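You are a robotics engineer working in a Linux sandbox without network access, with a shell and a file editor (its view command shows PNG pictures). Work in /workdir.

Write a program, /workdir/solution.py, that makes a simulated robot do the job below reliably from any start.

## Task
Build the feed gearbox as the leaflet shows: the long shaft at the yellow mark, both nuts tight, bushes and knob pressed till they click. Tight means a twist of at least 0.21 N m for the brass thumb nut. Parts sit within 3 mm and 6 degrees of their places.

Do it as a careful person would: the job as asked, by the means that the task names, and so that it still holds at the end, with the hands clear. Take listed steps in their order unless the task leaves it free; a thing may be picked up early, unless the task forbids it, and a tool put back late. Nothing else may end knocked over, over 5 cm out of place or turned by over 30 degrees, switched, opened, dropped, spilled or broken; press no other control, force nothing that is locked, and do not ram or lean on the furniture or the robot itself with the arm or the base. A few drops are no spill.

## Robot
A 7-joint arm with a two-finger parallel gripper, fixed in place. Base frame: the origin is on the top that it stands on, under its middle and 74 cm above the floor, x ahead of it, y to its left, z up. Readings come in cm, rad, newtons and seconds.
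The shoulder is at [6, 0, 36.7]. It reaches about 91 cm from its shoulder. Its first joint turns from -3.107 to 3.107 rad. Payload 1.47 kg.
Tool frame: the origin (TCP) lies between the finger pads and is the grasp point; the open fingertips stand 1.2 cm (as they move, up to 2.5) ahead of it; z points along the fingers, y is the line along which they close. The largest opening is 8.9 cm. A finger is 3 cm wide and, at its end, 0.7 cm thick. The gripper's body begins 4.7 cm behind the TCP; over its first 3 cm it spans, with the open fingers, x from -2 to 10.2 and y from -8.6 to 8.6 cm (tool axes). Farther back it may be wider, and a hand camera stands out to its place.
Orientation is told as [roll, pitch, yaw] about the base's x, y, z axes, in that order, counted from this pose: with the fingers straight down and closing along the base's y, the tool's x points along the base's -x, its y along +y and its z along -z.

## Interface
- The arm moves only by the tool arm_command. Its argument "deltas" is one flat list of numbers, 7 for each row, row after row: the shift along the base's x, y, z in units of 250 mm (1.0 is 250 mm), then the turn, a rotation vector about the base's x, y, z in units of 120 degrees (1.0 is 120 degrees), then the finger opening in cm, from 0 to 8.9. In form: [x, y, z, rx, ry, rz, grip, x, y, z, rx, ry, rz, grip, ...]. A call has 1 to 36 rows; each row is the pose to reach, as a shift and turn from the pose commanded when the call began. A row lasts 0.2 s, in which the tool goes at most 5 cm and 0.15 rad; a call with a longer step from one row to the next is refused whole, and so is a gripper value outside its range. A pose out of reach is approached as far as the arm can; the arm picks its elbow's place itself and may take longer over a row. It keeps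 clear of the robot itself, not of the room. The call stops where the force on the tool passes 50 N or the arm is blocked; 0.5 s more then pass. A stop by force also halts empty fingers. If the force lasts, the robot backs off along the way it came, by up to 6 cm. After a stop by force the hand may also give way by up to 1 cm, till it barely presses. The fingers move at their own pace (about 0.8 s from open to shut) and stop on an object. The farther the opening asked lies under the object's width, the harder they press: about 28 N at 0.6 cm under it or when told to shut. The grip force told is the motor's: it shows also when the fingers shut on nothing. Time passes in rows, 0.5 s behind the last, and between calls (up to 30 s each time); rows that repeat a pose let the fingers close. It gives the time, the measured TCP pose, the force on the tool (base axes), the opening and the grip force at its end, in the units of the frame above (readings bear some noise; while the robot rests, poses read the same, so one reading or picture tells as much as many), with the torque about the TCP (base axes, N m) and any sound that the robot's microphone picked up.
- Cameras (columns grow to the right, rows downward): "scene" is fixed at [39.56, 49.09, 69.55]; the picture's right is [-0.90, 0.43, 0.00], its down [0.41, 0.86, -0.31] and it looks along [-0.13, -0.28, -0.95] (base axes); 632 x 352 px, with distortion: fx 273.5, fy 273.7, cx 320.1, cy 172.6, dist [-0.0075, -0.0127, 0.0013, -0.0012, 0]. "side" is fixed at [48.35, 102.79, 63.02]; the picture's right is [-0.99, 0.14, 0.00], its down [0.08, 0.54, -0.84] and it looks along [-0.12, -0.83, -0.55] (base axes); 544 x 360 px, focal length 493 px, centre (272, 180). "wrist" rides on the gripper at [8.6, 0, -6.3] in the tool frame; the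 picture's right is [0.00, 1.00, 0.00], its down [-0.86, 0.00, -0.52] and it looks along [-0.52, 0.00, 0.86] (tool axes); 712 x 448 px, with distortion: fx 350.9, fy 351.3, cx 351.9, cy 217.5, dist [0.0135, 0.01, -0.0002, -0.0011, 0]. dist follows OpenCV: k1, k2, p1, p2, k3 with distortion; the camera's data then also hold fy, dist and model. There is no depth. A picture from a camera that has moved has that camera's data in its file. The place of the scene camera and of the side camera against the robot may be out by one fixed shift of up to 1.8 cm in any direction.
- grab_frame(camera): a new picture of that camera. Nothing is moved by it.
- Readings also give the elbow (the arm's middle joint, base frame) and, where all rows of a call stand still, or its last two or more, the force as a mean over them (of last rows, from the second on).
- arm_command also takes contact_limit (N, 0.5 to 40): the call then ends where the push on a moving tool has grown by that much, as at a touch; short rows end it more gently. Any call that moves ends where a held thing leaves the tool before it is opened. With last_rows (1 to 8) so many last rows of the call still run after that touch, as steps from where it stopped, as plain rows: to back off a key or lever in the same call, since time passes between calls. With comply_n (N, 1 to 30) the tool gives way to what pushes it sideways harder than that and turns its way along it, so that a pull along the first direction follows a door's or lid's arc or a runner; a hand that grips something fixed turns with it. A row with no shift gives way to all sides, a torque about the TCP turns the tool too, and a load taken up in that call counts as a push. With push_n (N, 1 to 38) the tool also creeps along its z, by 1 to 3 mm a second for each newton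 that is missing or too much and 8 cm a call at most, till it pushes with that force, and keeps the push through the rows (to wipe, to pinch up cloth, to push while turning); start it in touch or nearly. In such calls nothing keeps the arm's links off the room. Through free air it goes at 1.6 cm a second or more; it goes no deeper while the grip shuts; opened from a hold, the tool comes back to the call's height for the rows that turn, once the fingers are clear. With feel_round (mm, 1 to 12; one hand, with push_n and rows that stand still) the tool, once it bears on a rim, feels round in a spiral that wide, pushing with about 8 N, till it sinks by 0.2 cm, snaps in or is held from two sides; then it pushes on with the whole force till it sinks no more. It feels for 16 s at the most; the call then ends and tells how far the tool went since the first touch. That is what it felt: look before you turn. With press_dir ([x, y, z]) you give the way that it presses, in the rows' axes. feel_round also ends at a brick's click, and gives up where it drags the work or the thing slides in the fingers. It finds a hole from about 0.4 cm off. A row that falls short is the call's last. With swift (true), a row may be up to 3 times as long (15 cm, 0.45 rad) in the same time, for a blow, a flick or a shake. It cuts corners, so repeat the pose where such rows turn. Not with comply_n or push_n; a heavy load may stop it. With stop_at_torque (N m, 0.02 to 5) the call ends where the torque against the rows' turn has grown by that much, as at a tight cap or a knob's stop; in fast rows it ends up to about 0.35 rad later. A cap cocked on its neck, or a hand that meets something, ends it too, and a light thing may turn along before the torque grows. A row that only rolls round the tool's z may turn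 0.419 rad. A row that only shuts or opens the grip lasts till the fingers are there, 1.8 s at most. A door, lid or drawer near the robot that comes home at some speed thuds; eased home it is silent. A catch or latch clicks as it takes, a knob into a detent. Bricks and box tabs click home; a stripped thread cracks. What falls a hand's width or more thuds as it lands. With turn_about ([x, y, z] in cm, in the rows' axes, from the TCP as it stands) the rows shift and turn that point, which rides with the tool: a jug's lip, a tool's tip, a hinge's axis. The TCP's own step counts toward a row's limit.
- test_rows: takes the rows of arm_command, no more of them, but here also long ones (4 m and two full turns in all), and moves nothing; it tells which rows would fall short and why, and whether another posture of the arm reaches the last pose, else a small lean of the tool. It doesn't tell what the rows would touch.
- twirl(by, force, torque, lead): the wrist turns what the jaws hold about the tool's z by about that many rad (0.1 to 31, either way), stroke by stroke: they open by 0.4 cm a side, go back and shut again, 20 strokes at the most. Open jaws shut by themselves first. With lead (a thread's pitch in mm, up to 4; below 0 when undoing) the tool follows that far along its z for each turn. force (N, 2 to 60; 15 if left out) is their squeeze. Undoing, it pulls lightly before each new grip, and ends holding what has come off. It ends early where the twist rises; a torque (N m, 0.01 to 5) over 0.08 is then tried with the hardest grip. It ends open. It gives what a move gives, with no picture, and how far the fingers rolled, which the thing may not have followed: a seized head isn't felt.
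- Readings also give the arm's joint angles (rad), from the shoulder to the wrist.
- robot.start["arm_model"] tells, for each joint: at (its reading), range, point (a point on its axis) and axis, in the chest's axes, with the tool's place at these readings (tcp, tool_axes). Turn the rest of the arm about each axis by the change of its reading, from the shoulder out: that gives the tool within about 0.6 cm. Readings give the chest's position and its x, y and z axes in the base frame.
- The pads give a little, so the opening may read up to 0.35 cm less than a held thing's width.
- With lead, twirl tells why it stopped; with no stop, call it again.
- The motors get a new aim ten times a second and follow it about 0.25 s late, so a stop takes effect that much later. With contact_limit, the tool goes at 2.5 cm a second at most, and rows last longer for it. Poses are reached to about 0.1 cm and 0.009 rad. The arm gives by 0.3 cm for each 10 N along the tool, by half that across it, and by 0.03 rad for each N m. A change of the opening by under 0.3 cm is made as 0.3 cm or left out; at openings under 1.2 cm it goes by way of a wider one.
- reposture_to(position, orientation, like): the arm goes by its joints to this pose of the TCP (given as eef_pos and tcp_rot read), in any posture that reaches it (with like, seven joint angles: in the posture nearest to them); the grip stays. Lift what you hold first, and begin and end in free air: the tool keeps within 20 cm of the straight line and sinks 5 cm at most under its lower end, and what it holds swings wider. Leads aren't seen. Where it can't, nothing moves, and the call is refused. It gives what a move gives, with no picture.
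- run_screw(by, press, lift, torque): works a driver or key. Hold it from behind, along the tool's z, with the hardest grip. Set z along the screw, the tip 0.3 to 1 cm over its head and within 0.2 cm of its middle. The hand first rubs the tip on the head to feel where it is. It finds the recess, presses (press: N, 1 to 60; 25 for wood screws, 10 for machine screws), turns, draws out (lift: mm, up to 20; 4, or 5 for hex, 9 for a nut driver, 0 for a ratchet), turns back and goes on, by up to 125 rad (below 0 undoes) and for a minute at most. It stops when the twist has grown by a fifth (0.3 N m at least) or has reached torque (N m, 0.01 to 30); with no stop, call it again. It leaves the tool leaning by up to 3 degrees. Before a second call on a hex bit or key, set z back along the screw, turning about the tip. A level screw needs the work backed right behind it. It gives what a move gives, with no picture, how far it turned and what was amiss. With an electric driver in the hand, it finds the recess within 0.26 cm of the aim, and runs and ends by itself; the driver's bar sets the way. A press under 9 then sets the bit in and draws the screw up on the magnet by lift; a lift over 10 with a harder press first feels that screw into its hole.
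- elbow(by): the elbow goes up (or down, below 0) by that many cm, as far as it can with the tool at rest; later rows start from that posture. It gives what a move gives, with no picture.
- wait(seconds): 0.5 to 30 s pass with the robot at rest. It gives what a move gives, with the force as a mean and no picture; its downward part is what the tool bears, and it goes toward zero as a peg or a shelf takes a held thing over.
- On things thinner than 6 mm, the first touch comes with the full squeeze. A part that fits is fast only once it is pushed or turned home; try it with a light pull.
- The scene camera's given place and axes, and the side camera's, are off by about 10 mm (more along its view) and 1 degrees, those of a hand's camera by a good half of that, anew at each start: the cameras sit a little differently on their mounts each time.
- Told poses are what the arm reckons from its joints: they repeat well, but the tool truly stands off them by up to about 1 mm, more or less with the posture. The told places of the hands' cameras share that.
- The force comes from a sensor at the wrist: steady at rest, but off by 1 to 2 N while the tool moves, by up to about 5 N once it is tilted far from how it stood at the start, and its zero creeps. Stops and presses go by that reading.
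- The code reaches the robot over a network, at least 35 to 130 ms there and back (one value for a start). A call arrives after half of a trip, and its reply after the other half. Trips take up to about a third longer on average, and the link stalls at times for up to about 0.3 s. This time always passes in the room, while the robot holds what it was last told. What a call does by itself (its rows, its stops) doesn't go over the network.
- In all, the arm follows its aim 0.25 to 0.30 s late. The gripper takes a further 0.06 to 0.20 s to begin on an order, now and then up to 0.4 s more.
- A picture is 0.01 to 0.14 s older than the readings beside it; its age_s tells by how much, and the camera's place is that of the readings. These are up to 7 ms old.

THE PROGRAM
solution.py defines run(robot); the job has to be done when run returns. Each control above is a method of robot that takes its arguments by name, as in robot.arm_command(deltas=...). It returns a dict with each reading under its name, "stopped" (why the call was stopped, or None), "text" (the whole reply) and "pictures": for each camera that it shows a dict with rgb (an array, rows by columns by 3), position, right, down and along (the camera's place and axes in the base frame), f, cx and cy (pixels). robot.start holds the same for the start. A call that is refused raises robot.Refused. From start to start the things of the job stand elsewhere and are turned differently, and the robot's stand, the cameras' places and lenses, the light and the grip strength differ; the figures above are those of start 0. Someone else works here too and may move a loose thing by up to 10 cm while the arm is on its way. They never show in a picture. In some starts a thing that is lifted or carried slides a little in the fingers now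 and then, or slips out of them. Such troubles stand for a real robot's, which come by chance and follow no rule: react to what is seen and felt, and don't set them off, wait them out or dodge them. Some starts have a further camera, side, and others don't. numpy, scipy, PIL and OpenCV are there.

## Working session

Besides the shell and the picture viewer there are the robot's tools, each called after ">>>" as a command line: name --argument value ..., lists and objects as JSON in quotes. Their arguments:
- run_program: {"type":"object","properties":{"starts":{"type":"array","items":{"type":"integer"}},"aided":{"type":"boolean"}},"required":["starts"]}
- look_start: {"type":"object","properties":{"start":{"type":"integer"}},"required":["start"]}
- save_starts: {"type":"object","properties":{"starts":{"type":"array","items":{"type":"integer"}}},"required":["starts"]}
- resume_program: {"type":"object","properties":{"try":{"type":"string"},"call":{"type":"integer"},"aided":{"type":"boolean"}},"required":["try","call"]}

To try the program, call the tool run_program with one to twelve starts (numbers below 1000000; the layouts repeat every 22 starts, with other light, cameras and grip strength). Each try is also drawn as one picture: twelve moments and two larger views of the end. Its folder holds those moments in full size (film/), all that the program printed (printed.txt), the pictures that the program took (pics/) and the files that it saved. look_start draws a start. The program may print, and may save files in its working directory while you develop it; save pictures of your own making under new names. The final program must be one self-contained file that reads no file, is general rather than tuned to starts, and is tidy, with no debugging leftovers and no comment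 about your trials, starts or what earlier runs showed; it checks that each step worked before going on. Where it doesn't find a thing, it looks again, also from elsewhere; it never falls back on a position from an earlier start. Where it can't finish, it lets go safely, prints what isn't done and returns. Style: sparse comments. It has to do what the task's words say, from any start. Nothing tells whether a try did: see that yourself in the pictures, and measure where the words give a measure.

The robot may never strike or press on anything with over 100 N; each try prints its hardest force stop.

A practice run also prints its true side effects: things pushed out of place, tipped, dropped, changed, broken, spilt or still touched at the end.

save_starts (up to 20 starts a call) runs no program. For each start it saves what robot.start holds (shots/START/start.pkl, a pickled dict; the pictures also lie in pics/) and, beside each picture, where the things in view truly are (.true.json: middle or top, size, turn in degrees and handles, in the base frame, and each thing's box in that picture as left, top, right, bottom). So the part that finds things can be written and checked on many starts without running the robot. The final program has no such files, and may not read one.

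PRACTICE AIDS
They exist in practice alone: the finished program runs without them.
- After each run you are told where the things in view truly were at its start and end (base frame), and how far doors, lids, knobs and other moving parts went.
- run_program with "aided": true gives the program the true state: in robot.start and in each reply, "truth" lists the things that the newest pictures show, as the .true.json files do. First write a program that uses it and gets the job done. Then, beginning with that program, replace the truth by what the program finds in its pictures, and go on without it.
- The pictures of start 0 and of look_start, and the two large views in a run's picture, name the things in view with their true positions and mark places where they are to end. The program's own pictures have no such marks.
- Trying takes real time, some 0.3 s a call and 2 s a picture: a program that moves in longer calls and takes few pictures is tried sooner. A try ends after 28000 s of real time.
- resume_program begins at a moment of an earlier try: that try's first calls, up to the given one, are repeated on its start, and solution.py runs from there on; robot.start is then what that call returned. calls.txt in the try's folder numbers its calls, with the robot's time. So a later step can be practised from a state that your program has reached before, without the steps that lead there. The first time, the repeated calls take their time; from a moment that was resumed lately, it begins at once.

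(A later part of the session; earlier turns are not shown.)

```bash
cd /workdir && ls && wc -l src/*.py dev/tail.py && cat dev/build.sh && grep -v ' look ' runs/016_start1/log.txt | grep -v '^#' | tail -60 | cut -c1-220
```

```text
dev
old
pics
runs
shots
solution.py
src
start0
v
  102 src/a_base.py
  181 src/b_view.py
  221 src/c_parts.py
  166 src/d_bench.py
  117 src/e_arm.py
  262 src/f_hand.py
  224 src/g_job.py
   54 dev/tail.py
 1327 total
#!/bin/bash
# build.sh LAST [RUN FIRST]
cd /workdir; cat src/*.py > solution.py; echo "LAST=$1; RESUME='$2'; FIRST=${3:-0}" >> solution.py; cat dev/tail.py >> solution.py
python -m pyflakes solution.py 2>/dev/null; [ -n "$2" ] && grep "==== step $3 " runs/$2/log.txt; true
   calibrated [0.096, -0.128, 1.158, 0.008, -0.003, -0.004] [39.88, 22.27, 0.0] 45.00 0.11
   calibrated [0.042, -0.134, 1.144, 0.008, -0.002, -0.004] [39.87, 22.28, 0.0] 45.00 0.14
   found [('washer', [-29.5, -8.0]), ('washer', [-24.0, -8.0]), ('washer', [-18.5, -7.9]), ('long shaft', [23.5, -7.9]), ('short shaft', [18.7, -7.9]), ('short shaft', [28.3, -8.0]), ('large gear', [-24.9, 5.3]), ('large
==== step 0 bush after call 40
   locate bush [0.01, -0.02, 0.0] 0.00 0.83
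   grasp bush [54.02, 26.23, 4.14] -160.00 0.00 3.50
   locate bush [0.04, 0.015, 0.0] 0.00 0.66
   hold [0.044, 0.0, -0.049] 0.00 0.62 0.61
   sink 1.05 1.13 [4.0, -0.04]
   touch 0.06
   pressed -0.06 True
==== step 1 bush after call 71
   locate bush [-0.035, -0.045, 0.0] 0.00 0.84
   grasp bush [68.08, 33.49, 4.14] 130.00 0.00 3.50
   TROUBLE there is no clear way for the arm
   found [('washer', [-29.5, -8.0]), ('washer', [-24.0, -8.0]), ('washer', [-18.5, -7.9]), ('long shaft', [23.5, -7.9]), ('short shaft', [18.7, -7.9]), ('short shaft', [28.3, -8.0]), ('large gear', [-15.4, 0.4]), ('large
   found [('washer', [-29.5, -8.0]), ('washer', [-24.0, -8.0]), ('washer', [-18.5, -7.9]), ('long shaft', [23.5, -7.9]), ('short shaft', [18.7, -7.9]), ('short shaft', [28.3, -8.0]), ('large gear', [-24.9, 5.4]), ('large
   found [('washer', [-29.5, -8.0]), ('washer', [-24.0, -8.0]), ('washer', [-18.5, -7.9]), ('long shaft', [23.5, -7.9]), ('short shaft', [18.7, -7.9]), ('short shaft', [28.3, -8.0]), ('large gear', [-15.4, 0.4]), ('large
Traceback (most recent call last):
  File "solution.py", line 1323, in run
    snapshot(i); JOB.do(STEPS[i])
                 ~~~~~~^^^^^^^^^^
  File "solution.py", line 1271, in do
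    raise Trouble(f'the {step.kind.name} could not be fitted')
<run_path>.Trouble: the bush could not be fitted
```

```bash
cd /workdir && cat src/a_base.py src/b_view.py
```

```text
"""Builds the feed gearbox. Lengths are in cm, angles in rad, forces in N."""
import heapq
import math
from collections import Counter, namedtuple
from dataclasses import dataclass
from functools import cached_property, lru_cache, partial
from itertools import combinations, product

import cv2
import numpy as np
from scipy import ndimage
from scipy.optimize import least_squares, minimize
from scipy.spatial.distance import cdist
from scipy.spatial.transform import Rotation


class Trouble(Exception):
    """A step went wrong in a way that a fresh look and another try may mend."""


PI = math.pi
DEG = PI / 180
UP = np.array([0.0, 0.0, 1.0])
TOOL_DOWN = np.diag([-1.0, 1.0, -1.0])
CAMERA_IN_TOOL = np.array([8.6, 0.0, -6.3])
SHOULDER = np.array([6.0, 0.0, 36.7])

# The housing's own axes: x along the bores towards the yellow mark, z up from the bench.
PLATE_Z, PLATE_X, PLATE_Y = 2.6, 10.0, 3.2
BORE_RADIUS = 0.965
A, B, C = 4.0, 0.0, -4.0
STUDS = (8.5, -8.5)


def rot(vector):
    return Rotation.from_rotvec(vector).as_matrix()


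def rotvec(matrix):
    return Rotation.from_matrix(matrix).as_rotvec()


def yawed(angle):
    c, s = math.cos(angle), math.sin(angle)
    return np.array([[c, -s, 0], [s, c, 0], [0, 0, 1.0]])


def tool_axes(heading, tilt=0.0):
    """The camera lies behind the heading; a positive tilt points the fingers to its side."""
    c, s = math.cos(tilt), math.sin(tilt)
    return yawed(heading) @ np.array([[c, 0, s], [0, 1, 0], [-s, 0, c]]) @ TOOL_DOWN


def wrap(angle, period=2 * PI):
    return (angle + period / 2) % period - period / 2


def azimuth(p):
    return math.atan2(p[1] - SHOULDER[1], p[0] - SHOULDER[0])


def norm(v):
    return np.linalg.norm(v, axis=-1)


def circle(count):
    a = np.arange(count) * 2 * PI / count
    return np.c_[np.cos(a), np.sin(a), 0 * a]


class Pose(namedtuple('Pose', 'p R')):
    def __call__(self, *local):
        return np.asarray(local[0] if len(local) == 1 else local, float) @ self.R.T + self.p

    def __matmul__(self, other):
        return Pose(self(other.p), self.R @ other.R)

    def local(self, points):
        return (np.asarray(points, float) - self.p) @ self.R

    def inverse(self):
        return Pose(-self.p @ self.R, self.R.T)

    def moved(self, shift):
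        return Pose(self.p + shift, self.R)

    def at_height(self, z):
        return Pose(np.r_[self.p[:2], z], self.R)

    @property
    def lean(self):
        return math.acos(min(1, abs(self.R[2, 2])))

    @property
    def yaw(self):
        return math.atan2(-self.R[0, 1], self.R[1, 1])


def upright(x, y, z=0.0, yaw=0.0):
    return Pose(np.array([x, y, z], float), yawed(yaw))


# Colours as (red - green, green - blue) over the brightest channel.
MAT, GREY, BRASS, WOOD, COPPER, RUST, RED, BLUE = range(8)
CHROMA = {MAT: [(-0.18, 0.18), (-0.11, 0.14)], GREY: [(0.055, 0.09), (-0.02, 0.0)],
          BRASS: [(0.145, 0.37), (0.02, 0.45), (0.03, 0.3)], WOOD: [(0.19, 0.26)],
          COPPER: [(0.3, 0.3), (0.3, 0.44)], RUST: [(0.47, 0.155), (0.32, 0.09)],
          RED: [(0.72, 0.05), (0.56, 0.03)], BLUE: [(-0.35, -0.38), (-0.08, -0.17)]}


def fingertip(opening):
    """How far the fingertips stand ahead of the TCP."""
    return math.sqrt(5.5 ** 2 - (opening / 2 - 0.9035) ** 2) - 2.954


class View:
    """A picture of the hand camera; `mount` corrects the camera's told place and axes."""

    def __init__(self, picture, tool, opening, mount):
        self.rgb = picture['rgb'].astype(np.float32)
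        u, _, vt = np.linalg.svd(np.array([picture[k] for k in ('right', 'down', 'along')], float).T)
        self.told = Pose(np.array(picture['position'], float), u @ vt)
        self.focal = np.array([picture['f'], picture.get('fy', picture['f'])])
        self.centre = np.array([picture['cx'], picture['cy']])
        self.dist = np.array(picture.get('dist', [0.0] * 5), float)
        self.tool, self.opening = tool, opening
        self.correct(mount)

    def correct(self, mount):
        self.camera = self.told @ Pose(mount[:3], rot(mount[3:6]))

    def project(self, points):
        q = self.camera.local(points)
        depth = np.maximum(q[..., 2], 1e-3)
        x, y = np.clip(q[..., 0] / depth, -1.6, 1.6), np.clip(q[..., 1] / depth, -1.6, 1.6)
        k1, k2, p1, p2, k3 = self.dist
        r = x * x + y * y
        gain = 1 + r * (k1 + r * (k2 + r * k3))
        return np.stack([x * gain + 2 * p1 * x * y + p2 * (r + 2 * x * x),
                         y * gain + p1 * (r + 2 * y * y) + 2 * p2 * x * y], -1) * self.focal + self.centre

    def rays(self, pixels):
        matrix = np.array([[self.focal[0], 0, self.centre[0]], [0, self.focal[1], self.centre[1]], [0, 0, 1]])
        xy = cv2.undistortPoints(np.array(pixels, float).reshape(-1, 1, 2), matrix, self.dist)[:, 0]
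        return np.c_[xy, np.ones(len(xy))] @ self.camera.R.T

    def on_level(self, pixels, z):
        rays = self.rays(pixels)
        return self.camera.p + rays * ((z - self.camera.p[2]) / np.minimum(rays[:, 2], -1e-3))[:, None]

    def sample(self, image, pixels):
        flat = pixels.reshape(-1, 2).astype(np.float32)
        flat = np.pad(flat, ((0, -len(flat) % 256), (0, 0))).reshape(-1, 256, 2)
        values = cv2.remap(image, flat, None, cv2.INTER_LINEAR)
        return values.reshape(-1, *image.shape[2:])[:pixels[..., 0].size].reshape(pixels.shape[:-1] + image.shape[2:])

    def inside(self, pixels, margin=3):
        height, width = self.rgb.shape[:2]
        return ((pixels > margin) & (pixels < [width - 1 - margin, height - 1 - margin])).all(-1)

    def sees(self, points):
        """Which points are in the picture and not behind a finger."""
        eye, target = self.tool.local(self.camera.p), self.tool.local(points)
        free = self.inside(self.project(points))
        for x in (1.7, 0, -1.7):
            share = (x - eye[0]) / np.minimum(target[..., 0] - eye[0], -1e-3)
            side = abs(eye[1] + share * (target[..., 1] - eye[1])) - self.opening / 2
            depth = fingertip(self.opening) - eye[2] - share * (target[..., 2] - eye[2])
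            thickness = np.interp(depth, [0, 1, 4, 6], [1.1, 1.6, 2.4, 6])
            free &= ~((share < 1) & (depth > -0.2) & (side > -0.15) & (side < thickness))
        return free

    @cached_property
    def colours(self):
        """Each pixel's share in each colour class."""
        rgb = cv2.GaussianBlur(self.rgb, (0, 0), 0.6)
        top = rgb.max(2) + 10
        a, b = (rgb[..., 0] - rgb[..., 1]) / top, (rgb[..., 1] - rgb[..., 2]) / top
        far = np.dstack([np.min([np.hypot(a - u, b - v) for u, v in CHROMA[c]], 0) for c in sorted(CHROMA)])
        shares = np.exp((far.min(2, keepdims=True) - far) / 0.03)
        shares /= shares.sum(2, keepdims=True)
        glare = (top > 250) & (b > 0.12)
        shares[glare] = [0.5 * (c in (BRASS, COPPER)) for c in sorted(CHROMA)]
        light = np.clip((top / cv2.dilate(top, np.ones((9, 9))) - 0.45) / 0.25, 0, 1)[..., None]
        metal = shares[..., [BRASS, WOOD, COPPER]]
        shares[..., [BRASS, WOOD, COPPER]] = metal * light
        shares[..., GREY] += (metal * (1 - light)).sum(2)
        height, width = top.shape
        pixels = np.mgrid[2:width:4, 2:height:4].T
        free = self.sees((self.camera.p + 50 * self.rays(pixels)).reshape(*pixels.shape[:2], 3))
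        return (shares * cv2.resize(np.float32(free), (width, height))[..., None]).astype(np.float32)

    @cached_property
    def slopes(self):
        level = cv2.GaussianBlur(np.sqrt(self.rgb + 10), (0, 0), 0.8)
        return [cv2.Sobel(level, cv2.CV_32F, *order, scale=1 / 8) for order in ((1, 0), (0, 1))]

    def normals(self, points, tangents, outward):
        pixels = self.project(points)
        along = self.project(points + 0.01 * tangents) - pixels
        across = np.c_[along[:, 1], -along[:, 0]] / np.maximum(norm(along), 1e-9)[:, None]
        side = ((self.project(points + 0.01 * outward) - pixels) * across).sum(1)
        return pixels, across * np.where(side < 0, -1, 1)[:, None]


def peak(profiles, steps):
    """Where each row peaks, between its samples."""
    k = profiles[:, 1:-1].argmax(1) + 1
    a, b, c = (profiles[np.arange(len(k)), k + i] for i in (-1, 0, 1))
    shift = np.clip(0.5 * (a - c) / np.minimum(a - 2 * b + c, -1e-6), -1, 1)
    return steps[k] + (steps[1] - steps[0]) * shift, b


def blobs(mask, least):
    count, labels, stats, _ = cv2.connectedComponentsWithStats(mask.astype(np.uint8))
    return [np.argwhere(labels == i)[:, ::-1].astype(float) for i in range(1, count) if stats[i, 4] >= least]


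def oblong(points):
    """The middle, the direction of the long side and both sides of the smallest enclosing rectangle."""
    middle, (a, b), angle = cv2.minAreaRect(points[:, :2].astype(np.float32))
    return np.array(middle, float), angle * DEG + (PI / 2 if b > a else 0), max(a, b), min(a, b)


def find_housing(view):
    r, g, b = cv2.GaussianBlur(view.rgb, (0, 0), 0.8).transpose(2, 0, 1)
    red = (r > 1.14 * g + 4) & (r > b + 10) & (g - b < 0.6 * (r - g))
    yellow = (g > 1.25 * b + 10) & (r > g) & (g > 0.65 * r)
    for blob in blobs(ndimage.binary_opening(red), 600):
        middle, yaw, length, width = oblong(view.on_level(blob, PLATE_Z))
        if abs(length / (2 * PLATE_X) - 1) > 0.12 or abs(width / (2 * PLATE_Y) - 1) > 0.15:
            continue
        patch = np.stack(np.meshgrid(np.linspace(5.2, 7.2, 21), np.linspace(-2.8, 2.8, 57), PLATE_Z), -1)
        poses = [upright(*middle, 0, yaw + turn) for turn in (0, PI)]
        marks = [view.sample(yellow.astype(np.float32), view.project(pose(patch))).sum() for pose in poses]
        if max(marks) > 15 + 2 * min(marks):
            return poses[int(np.argmax(marks))]
    return None


def plate_edges():
    points, outward = [], []
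    for x in (A, B, C):
        points.append(circle(24) * BORE_RADIUS + [x, 0, PLATE_Z])
        outward.append(-circle(24))
    for side in (-1, 1):
        points += [[(x, side * PLATE_Y, PLATE_Z) for x in np.linspace(-8.8, 8.8, 30)],
                   [(side * PLATE_X, y, PLATE_Z) for y in np.linspace(-2.1, 2.1, 12)]]
        outward += [[(0, side, 0)] * 30, [(side, 0, 0)] * 12]
    return np.vstack(points), np.vstack(outward)


def measure_plate(view, housing, reach):
    """Finds the red-to-blue edges near where they should be."""
    points, outward = plate_edges()
    outward = outward @ housing.R.T
    pixels, across = view.normals(housing(points), np.cross(UP, outward), outward)
    steps = np.arange(-reach - 1.5, reach + 1.51, 0.25)
    profiles = view.sample(view.rgb[..., 0] - view.rgb[..., 2], pixels[:, None] + across[:, None] * steps[:, None])
    shift, strength = peak(-ndimage.gaussian_filter1d(profiles, 3, axis=1, order=1), steps)
    good = (profiles[:, 0] > 15) & (profiles.min(1) < -8) & (abs(shift) < reach) & view.inside(pixels, 6)
    return points[good], (pixels + across * shift[:, None])[good], across[good]


def calibrate(views, guesses):
    """Fits the camera's mount and the housing's pose to the plate's edges in several views."""
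    x = np.r_[np.zeros(6), np.mean([g.p[:2] for g in guesses], 0), guesses[0].yaw]
    for reach in (6, 4, 2.5, 2):
        edges = [measure_plate(view, guess, reach) for view, guess in zip(views, guesses)]

        def misfit(x):
            housing, out = upright(x[6], x[7], 0, x[8]), [x[:3] / 3, x[3:6] / 0.05]
            for view, (points, pixels, across) in zip(views, edges):
                view.correct(x)
                out.append(((view.project(housing(points)) - pixels) * across).sum(1))
            return np.concatenate(out)

        x = least_squares(misfit, x, x_scale='jac').x if reach == 6 else x
        x = least_squares(misfit, x, loss='soft_l1', f_scale=0.3, x_scale='jac').x
        guesses = [upright(x[6], x[7], 0, x[8])] * len(views)
    return x[:6], guesses[0], float(np.median(abs(misfit(x))))
```

```bash
cd /workdir && cat src/c_parts.py src/d_bench.py
```

```text
@dataclass(eq=False)
class Kind:
    """A part as rings (radius, from, to) stacked on its axis, or as a bar (half length, half width, height)."""
    name: str
    colour: int
    rings: tuple = ()
    bore: float = 0.0
    teeth: int = 0
    bar: tuple = ()
    holes: tuple = ()

    @property
    def height(self):
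        return self.bar[2] if self.bar else max(ring[2] for ring in self.rings)

    @property
    def widest(self):
        return max(self.rings)

    @cached_property
    def outline(self):
        """Edge points and their tangents."""
        loops = []
        if self.bar:
            x, y, z = self.bar
            corner = 1.2 if self.colour == BLUE else 0.1
            a = np.linspace(0, PI / 2, 5)
            loops.append(np.vstack([(np.c_[np.cos(a), np.sin(a), 0 * a] * corner) @ yawed(i * PI / 2).T
                                    + [u * (x - corner), v * (y - corner), z]
                                    for i, (u, v) in enumerate([(1, 1), (-1, 1), (-1, -1), (1, -1)])]))
            loops += [circle(16) * radius + [at, 0, z] for at, radius in self.holes]
        elif self.teeth:
            tip, _, top = self.widest
            flank = np.array([(tip - 0.55, 0.14, top), (tip - 0.3, 0.16, top), (tip, 0.06, top)])
            tooth = np.vstack([flank * [1, -1, 1], flank[::-1]])
            loops.append(np.vstack([tooth @ yawed(2 * PI * i / self.teeth).T for i in range(self.teeth)]))
            loops.append(circle(24) * 1.1 + [0, 0, self.height])
            loops += [circle(6) @ yawed(PI / 6).T * self.bore / math.cos(PI / 6) + [0, 0, self.height - 0.1]]
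        else:
            loops += [circle(40) * radius + [0, 0, z] for radius, low, high in self.rings for z in (low, high)]
            loops += [circle(24) * self.bore + [0, 0, self.height]] if self.bore else []
        points, tangents = [], []
        for loop in loops:
            for a, b in zip(loop, np.roll(loop, -1, 0)):
                count = max(1, round(norm(b - a) / (0.35 if self.bar else 0.18)))
                points += [a + (b - a) * (i + 0.5) / count for i in range(count)]
                tangents += [(b - a) / norm(b - a)] * count
        return np.array(points), np.array(tangents)

    def edges(self, pose, view):
        """The edge points that the view shows, and their tangents, in the part's axes."""
        points, tangents = self.outline
        if self.rings and not self.teeth:
            eye = pose.local(view.camera.p)
            for radius, low, high in self.rings:
                spread = math.acos(min(1, radius / max(norm(eye[:2]), 1e-6)))
                for a in math.atan2(eye[1], eye[0]) + np.array([-spread, spread]) if spread > 0.8 else []:
                    side = [(radius * math.cos(a), radius * math.sin(a), z) for z in np.arange(low + 0.1, high, 0.18)]
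                    points, tangents = np.vstack([points, side]), np.vstack([tangents, [UP] * len(side)])
            rays = (eye - points) / norm(eye - points)[:, None]
            path = points[:, None] + rays[:, None] * np.arange(0.1, 4, 0.1)[:, None]
            far, z = norm(path[..., :2]), path[..., 2]
            hidden = np.any([(far < radius - 0.02) & (z > low + 0.01) & (z < high - 0.01)
                             for radius, low, high in self.rings], axis=(0, 2))
            points, tangents = points[~hidden], tangents[~hidden]
        seen = view.sees(pose(points))
        return points[seen], tangents[seen]


BUSH = Kind('bush', COPPER, ((0.76, 0, 1.67), (1.19, 1.67, 2.27)), 0.51)
WASHER = Kind('washer', COPPER, ((1.2, 0.04, 0.4),), 0.52)
SPACER = Kind('spacer', BRASS, ((1.0, 0.03, 1.58),), 0.68)
NUT = Kind('thumb nut', BRASS, ((0.8, 0, 0.4), (1.38, 0.4, 1.4)), 0.44)
KNOB = Kind('knob', RED, ((1.04, 0, 1.37), (1.48, 1.37, 2.5)))
SMALL_GEAR = Kind('small gear', GREY, ((1.72, 0.2, 1.4), (1.1, 0, 1.6)), 0.58, 12)
LARGE_GEAR = Kind('large gear', GREY, ((2.7, 0.2, 1.4), (1.1, 0, 1.6)), 0.58, 20)
SHORT_SHAFT = Kind('short shaft', GREY, ((0.48, 0.08, 2.28), (0.59, 2.28, 5.32), (0.39, 5.32, 6.55), (0.24, 6.55, 6.9)))
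LONG_SHAFT = Kind('long shaft', GREY, ((0.48, 0.08, 2.28), (0.59, 2.28, 5.32), (0.39, 5.32, 8.65), (0.24, 8.65, 9.0)))
BRIDGE = Kind('bridge', BLUE, bar=(9.97, 1.48, 0.97), holes=((A, 0.48), (B, 0.48), (C, 0.48), (8.5, 0.44), (-8.5, 0.44)))
RACK = Kind('shaft rack', WOOD, bar=(7.14, 1.8, 2.2))
STRIP = Kind('washer strip', WOOD, bar=(8.3, 2.8, 0.9))


def edge_score(kind, poses, views):
    """How well the pictures' edges bear the part out at each of some nearby poses, from 0 to 1."""
    middle = poses[len(poses) // 2]
    places, turns = np.array([pose.p for pose in poses]), np.array([pose.R.T for pose in poses])
    total, count = np.zeros(len(poses)), 0
    for view in views:
        points, tangents = kind.edges(middle, view)
        if len(points):
            pixels = view.project(points @ turns + places[:, None])
            along = view.project((points + 0.02 * tangents) @ turns + places[:, None]) - pixels
            along /= np.maximum(norm(along), 1e-9)[..., None]
            du, dv = (view.sample(slope, pixels) for slope in view.slopes)
            across = norm(du * along[..., 1:] - dv * along[..., :1]) - norm(du * along[..., :1] + dv * along[..., 1:])
            total += (np.maximum(across, 0) / (abs(across) + 0.35)).sum(1)
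            count += len(points)
    return total / max(count, len(kind.outline[0]) / 4)


def fit(kind, pose, views, moves):
    """Searches the moves (shift, turn about the part's middle, first step as a share) for the best edges."""
    moves = [(np.asarray(shift, float), np.asarray(turn, float), share) for shift, turn, share in moves]
    shifts, turns = (np.array([move[i] for move in moves]) for i in (0, 1))
    steps, middle = np.array([move[2] for move in moves]), np.array([0, 0, kind.height / 2])
    axes = [np.linspace(-1, 1, 2 * round(1 / step) + 1) for step in steps]
    for _ in range(5):
        grid = np.stack(np.meshgrid(*axes, indexing='ij'), -1).reshape(-1, len(moves))
        poses = [Pose(pose(middle) + shift - R @ middle, R)
                 for shift, R in zip(grid @ shifts, rot(grid @ turns) @ pose.R)]
        scores = edge_score(kind, poses, views)
        pose, steps = poses[int(scores.argmax())], steps / 2
        axes = [np.array([-step, 0, step]) for step in steps]
    return pose, float(scores.max())


def slide(direction, reach, step=0.08):
    return np.asarray(direction) * reach, np.zeros(3), step / reach


def spin(axis, reach, step):
    return np.zeros(3), np.asarray(axis) * reach, step / reach


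def fit_standing(kind, pose, views, reach):
    moves = [slide([1, 0, 0], reach), slide([0, 1, 0], reach)]
    if kind.bar:
        moves.append(spin(UP, 2 * DEG, 0.7 * DEG))
    elif kind.teeth:
        moves.append(spin(UP, PI / kind.teeth, PI / kind.teeth / 4))
    return fit(kind, pose, views, moves)


def fit_held(kind, hold, view, reach):
    """Between the pads a part can only slide along them and swivel about the line they close on."""
    pose, across = view.tool @ hold, view.tool.R[:, 1]
    sight = pose(0, 0, kind.height / 2) - view.camera.p
    sideways = np.cross(across, sight) / norm(np.cross(across, sight))
    swivel = 0.3 if kind.bar or kind.height > 5 else 1
    pose, score = fit(kind, pose, [view], [
        slide(sideways, reach, 0.05), slide(np.cross(sideways, across), reach, 0.15), slide(across, 0.05, 0.05),
        spin(across, reach * 30 * DEG, 3 * DEG * swivel)])
    return view.tool.inverse() @ pose, score


def face_flat(gear, pose, view):
    """The gear's pose turned by whole teeth, so that a flat of its bore faces along x."""
    x, y = np.mgrid[-1:1.01:0.025, -1:1.01:0.025]
    face = view.sample(np.sqrt(view.rgb.mean(2) + 10), view.project(pose(np.dstack([x, y, 0 * x + gear.height]))))
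    along_x, along_y = np.gradient(ndimage.gaussian_filter(face, 2))
    slope = (along_x + 1j * along_y)[abs(np.hypot(x, y) - 0.6) < 0.28]
    flat = np.angle((abs(slope) ** 2 * np.exp(6j * np.angle(slope))).sum()) / 6
    turns = np.arange(gear.teeth // 2) * 2 * PI / gear.teeth
    return pose @ upright(0, 0, 0, turns[abs(wrap(turns - flat, PI / 3)).argmin()])


class Plan:
    """The bench from above, as the views' colours at some heights."""
    STEP = 0.125

    def __init__(self, views, pose, half_x, half_y):
        self.views, self.levels = views, {}
        x, y = np.meshgrid(np.arange(-half_x, half_x, self.STEP), np.arange(-half_y, half_y, self.STEP))
        self.points = pose(np.dstack([x, y, 0 * x]))

    def level(self, z):
        if z not in self.levels:
            points = self.points + z * UP
            total = np.zeros(points.shape[:2] + (len(CHROMA),), np.float32)
            for view in self.views:
                weight = (view.camera.p[2] / norm(view.camera.p - points)) ** 8
                total += view.sample(view.colours, view.project(points)) * np.float32(weight[..., None])
            self.levels[z] = total / (total.sum(2, keepdims=True) + 1e-9)
        return self.levels[z]

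    def ring(self, image, inner, outer):
        n = int(outer / self.STEP) + 1
        far = np.hypot(*np.mgrid[-n:n + 1, -n:n + 1]) * self.STEP
        kernel = ((far >= inner) & (far <= outer)).astype(np.float32)
        return cv2.filter2D(image, -1, kernel / kernel.sum())

    def round_parts(self, kind):
        radius, _, top = kind.widest
        level = self.level(2.3 if top > 2 else 1.5)
        own = level[..., kind.colour]
        solid = radius - (0.6 if kind.teeth else 0.08)
        score = self.ring(own, kind.bore + 0.08, solid) - self.ring(own, radius + 0.15, radius + 0.5)
        if kind.teeth:
            score -= abs(self.ring(own, radius - 0.4, radius) - 0.55) * 0.7
        elif kind.bore:
            score -= 0.6 * self.ring(own, 0, kind.bore - 0.15)
        score *= np.minimum(self.ring(level[..., MAT], radius + 0.3, radius + 1.2) / 0.25, 1)
        peaks = (score > 0.25) & (score == ndimage.maximum_filter(score, 17))
        return [(float(value), upright(*point[:2])) for value, point in zip(score[peaks], self.points[peaks])]

    def bars(self, kind):
        x, y, top = kind.bar
        level = self.level(2.3 if top > 2 else 1.0)
        own = level[..., WOOD] + level[..., COPPER] if kind.colour == WOOD else level[..., BLUE]
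        own, mat = (cv2.resize(image, None, fx=0.5, fy=0.5, interpolation=cv2.INTER_AREA)
                    for image in (own, level[..., MAT]))
        n = int((x + 1.5) / self.STEP / 2)
        v, u = np.mgrid[-n:n + 1, -n:n + 1] * self.STEP * 2
        best = (0.0, None)
        across = self.points[0, 1] - self.points[0, 0]
        for angle in np.arange(0, PI, 3 * DEG):
            c, s = math.cos(angle), math.sin(angle)
            out = np.maximum(abs(u * c + v * s) - x, abs(v * c - u * s) - y)
            inner, outer = (np.float32(mask) / mask.sum() for mask in (out < 0, (out > 0.2) & (out < 1)))
            score = cv2.filter2D(own, -1, inner - outer) * np.minimum(cv2.filter2D(mat, -1, outer) / 0.3, 1)
            _, value, _, (i, j) = cv2.minMaxLoc(score)
            if value > best[0]:
                place = self.points[2 * j:2 * j + 2, 2 * i:2 * i + 2].mean((0, 1))
                best = value, upright(*place[:2], 0, angle + math.atan2(across[1], across[0]))
        return [best] if best[0] > 0.45 else []

    def find(self, kind):
        return sorted(self.bars(kind) if kind.bar else self.round_parts(kind), key=lambda found: -found[0])


@dataclass(eq=False)
class Part:
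    kind: Kind
    pose: Pose
    fitted: bool = False
    home: 'Part' = None
    failed: tuple = ()

    def solids(self):
        if self.kind.bar:
            return [solid(self.pose, *self.kind.bar[:2], 0, 0, self.kind.height)]
        return [solid(self.pose, 0, 0, radius, low, high) for radius, low, high in self.kind.rings]


def solid(pose, half_x, half_y, radius, low, high):
    """A box with rounded uprights; with no half sides, a cylinder."""
    return Pose(pose(0, 0, (low + high) / 2), pose.R), np.array([half_x, half_y, (high - low) / 2]), radius


def outside(local, half, radius):
    out = abs(local) - half
    side = norm(np.maximum(out[..., :2], 0)) + np.minimum(out[..., :2].max(-1), 0) - radius
    return np.hypot(np.maximum(side, 0), np.maximum(out[..., 2], 0)) + np.minimum(np.maximum(side, out[..., 2]), 0)


def distance(points, shape):
    return outside(shape[0].local(points), *shape[1:])


def corners(shape, margin):
    pose, half, radius = shape
    ring = circle(16) @ yawed(PI / 16).T
    ring = ring * (radius + margin) + np.sign(ring) * half
    return pose(np.vstack([ring - UP * half, ring + UP * (half + margin)]))


ORIGIN = upright(0, 0)
POLE = solid(upright(-10, 18), 0, 0, 3.5, 10, 150)
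STAND = [solid(upright(0, 4.5), 14.2, 18, 0, 6, 10.5), solid(ORIGIN, 0, 0, 11.8, 0, 6),
         solid(upright(*SHOULDER[:2]), 0, 0, 7, 10, 44), POLE]


def housing_solids(pose):
    return [solid(pose, 11.7, 3.6, 0.5, 0, 0.9), solid(pose, 9.4, 2.7, 0.9, 0, PLATE_Z)] + [
        solid(pose @ upright(x, 0), 0, 0, radius, 0, top) for x in STUDS for radius, top in ((1.0, 7.05), (0.4, 8.7))]


def leaning_board(views, rim, facing):
    """The foot, the length and the lean of a printed board, such as the leaflet, among a footprint's rim points."""
    best = []
    for yaw in np.arange(0, 2 * PI, DEG):
        depth = (rim - facing) @ yawed(yaw)[:, 1]
        for level in np.arange(max(depth.min(), 0), min(depth.min() + 3, depth.max()), 0.5):
            near = abs(depth - level) < 0.6
            if near.sum() > len(best):
                best, foot = rim[near], upright(*rim[near].mean(0)[:2], 0, yaw)
    if len(best) < 20:
        return None
    ends = np.percentile(foot.local(best)[:, 0], [0, 100])
    x, up = np.meshgrid(np.arange(ends[0] + 1, ends[1] - 1, 0.25), np.arange(1, 16, 0.25))
    shades = [cv2.GaussianBlur(view.rgb[..., 0], (0, 0), 2.5) for view in views]

    def unlikeness(lean, shift=0.0, turn=0.0):
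        face = (foot @ upright(0, shift, 0, turn))(np.dstack([x, up * math.sin(lean), up * math.cos(lean)]))
        looks = [(view.sample(shade, view.project(face)), view.sees(face)) for view, shade in zip(views, shades)]
        return -np.mean([np.corrcoef(a[s & t], b[s & t])[0, 1] for (a, s), (b, t) in combinations(looks, 2)
                         if (s & t).mean() > 0.12] or 0)

    first = np.array([min(np.arange(4, 50, 3) * DEG, key=unlikeness), 0, 0])
    simplex = first + np.diag([0.05, -0.5, 0.02, 0])[:, :3]
    best = minimize(lambda x: unlikeness(*x), first, method='Nelder-Mead',
                    options=dict(initial_simplex=simplex, maxfev=60))
    lean, shift, turn = best.x
    return (foot @ upright(0, shift, 0, turn), ends, lean) if best.fun < -0.6 and lean > 0.1 else None


class Bench:
    """What stands where: the housing, the parts, and the heights of all other things."""
    HALF = (50, 36)

    def __init__(self, housing):
        self.housing, self.parts, self.fixtures = housing, [], []
        x, y = np.mgrid[-self.HALF[0]:self.HALF[0] + 1, -self.HALF[1]:self.HALF[1] + 1]
        self.cells = housing(np.dstack([x, y, 0 * x]))
        self.mat = np.zeros(x.shape, bool)
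        self.set_heights(np.zeros(x.shape))

    def set_heights(self, heights):
        self.heights = heights
        taken = np.arange(45) < heights[..., None]
        self.room = ndimage.distance_transform_edt(~taken) - 0.8 if taken.any() else np.full(taken.shape, 99.0)

    def solids(self, but=None):
        return STAND + housing_solids(self.housing) + [
            shape for part in self.parts + self.fixtures if part is not but for shape in part.solids()]

    def carve(self, views):
        """Space is free where some view sees the mat, or a known thing, through it."""
        voxels = self.cells[:, :, None] + UP * (np.arange(32)[:, None] + 0.5)
        free, seen = np.zeros(voxels.shape[:3], bool), np.zeros(self.mat.shape, bool)
        for view in views:
            clear = np.uint8(view.colours[..., MAT] > 0.5) * 255
            self.mat |= view.sample(clear, view.project(self.cells)) > 200
            for shape in self.solids()[len(STAND):]:
                cv2.fillConvexPoly(clear, cv2.convexHull(np.int32(view.project(corners(shape, 0.5)))), 255)
            free |= view.sample(clear, view.project(voxels)) > 200
            seen |= view.sample(view.colours, view.project(self.cells)).sum(2) > 0.99
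        top, square = np.zeros(self.mat.shape, np.uint8), np.ones((3, 3))
        self.mat = ndimage.binary_opening(self.mat, square)
        cv2.fillConvexPoly(top, cv2.convexHull(np.int32(np.argwhere(self.mat)[:, ::-1])), 1)
        self.top = ndimage.distance_transform_edt(top)
        taken = seen & ~free[..., 0] & (self.top > 1) & (distance(self.cells + 8 * UP, STAND[0]) > 1.5)
        heights = np.cumprod(~free, 2).sum(2) * ndimage.binary_opening(taken, square)
        labels, count = ndimage.label(heights > 0)
        for own in (labels == i for i in range(1, count + 1)):
            rim = self.cells[own & ~ndimage.binary_erosion(own) & ndimage.binary_dilation(self.mat, iterations=2)]
            board = leaning_board(views, rim, self.housing.p) if len(rim) > 30 else None
            if board:
                foot, ends, lean = board
                x, y, _ = foot.local(self.cells).transpose(2, 0, 1)
                under = own & (x > ends[0] - 4) & (x < ends[1] + 4)
                heights = np.where(under, np.minimum(heights, np.maximum(y / math.tan(lean), 1)), heights)
        self.set_heights(heights)

    def lookup(self, grid, points, order=1):
        index = self.housing.local(points) + [*self.HALF, -0.5]
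        return ndimage.map_coordinates(grid, np.moveaxis(index, -1, 0)[:grid.ndim], order=order, mode='nearest')

    def gauge(self, but=None, enough=2.0):
        """A function that tells how far some points stay from everything but one part."""
        middles, axes, halves, radii = map(np.array, zip(*[(*pose, *size) for pose, *size in self.solids(but)]))

        def clearance(points):
            i, j = np.nonzero(cdist(points, middles) < norm(halves) + radii + enough)
            gaps = outside(np.einsum('nk,nkl->nl', points[i] - middles[j], axes[j]), halves[j], radii[j])
            return min(gaps.min(initial=enough), self.lookup(self.room, points).min())

        return clearance

    def locate(self, part, view, reach):
        """Corrects a part's pose from a close view. A shaft is found by its rack."""
        seen = part.home if part.kind.height > 5 else part
        pose, score = fit_standing(seen.kind, seen.pose, [view], reach)
        note('locate', seen.kind.name, pose.p - seen.pose.p, wrap(pose.yaw - seen.pose.yaw) / DEG, score)
        if score < (0.33 if seen.kind.teeth else 0.42):
            raise Trouble(f'the {part.kind.name} is not where it was')
        shift = pose @ seen.pose.inverse()
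        for other in [seen] + [other for other in self.parts if other.home is seen and not other.fitted]:
            other.pose = shift @ other.pose

    def take_stock(self, views, kinds):
        """Finds the parts that stand on the mat. Returns them, the surest first."""
        plan, found = Plan(views, self.housing @ upright(3, 0), 45, 30), []
        for kind in kinds:
            for colour, pose in plan.find(kind)[:6]:
                near = sorted((v for v in views if v.sees(pose.p)), key=lambda v: norm(v.camera.p - pose.p))[:3]
                pose, edges = fit_standing(kind, pose, near, 0.32)
                found.append((colour * edges / (0.6 if kind.teeth else 1), Part(kind, pose)))
        parts = []
        for score, part in sorted(found, key=lambda entry: -entry[0]):
            taken = housing_solids(self.housing) + [shape for other in self.fixtures + parts for shape in other.solids()]
            if score > 0.32 and all(distance(part.pose(0, 0, 0.5), shape) > 0.5 for shape in taken):
                parts.append(part)
        return parts
```

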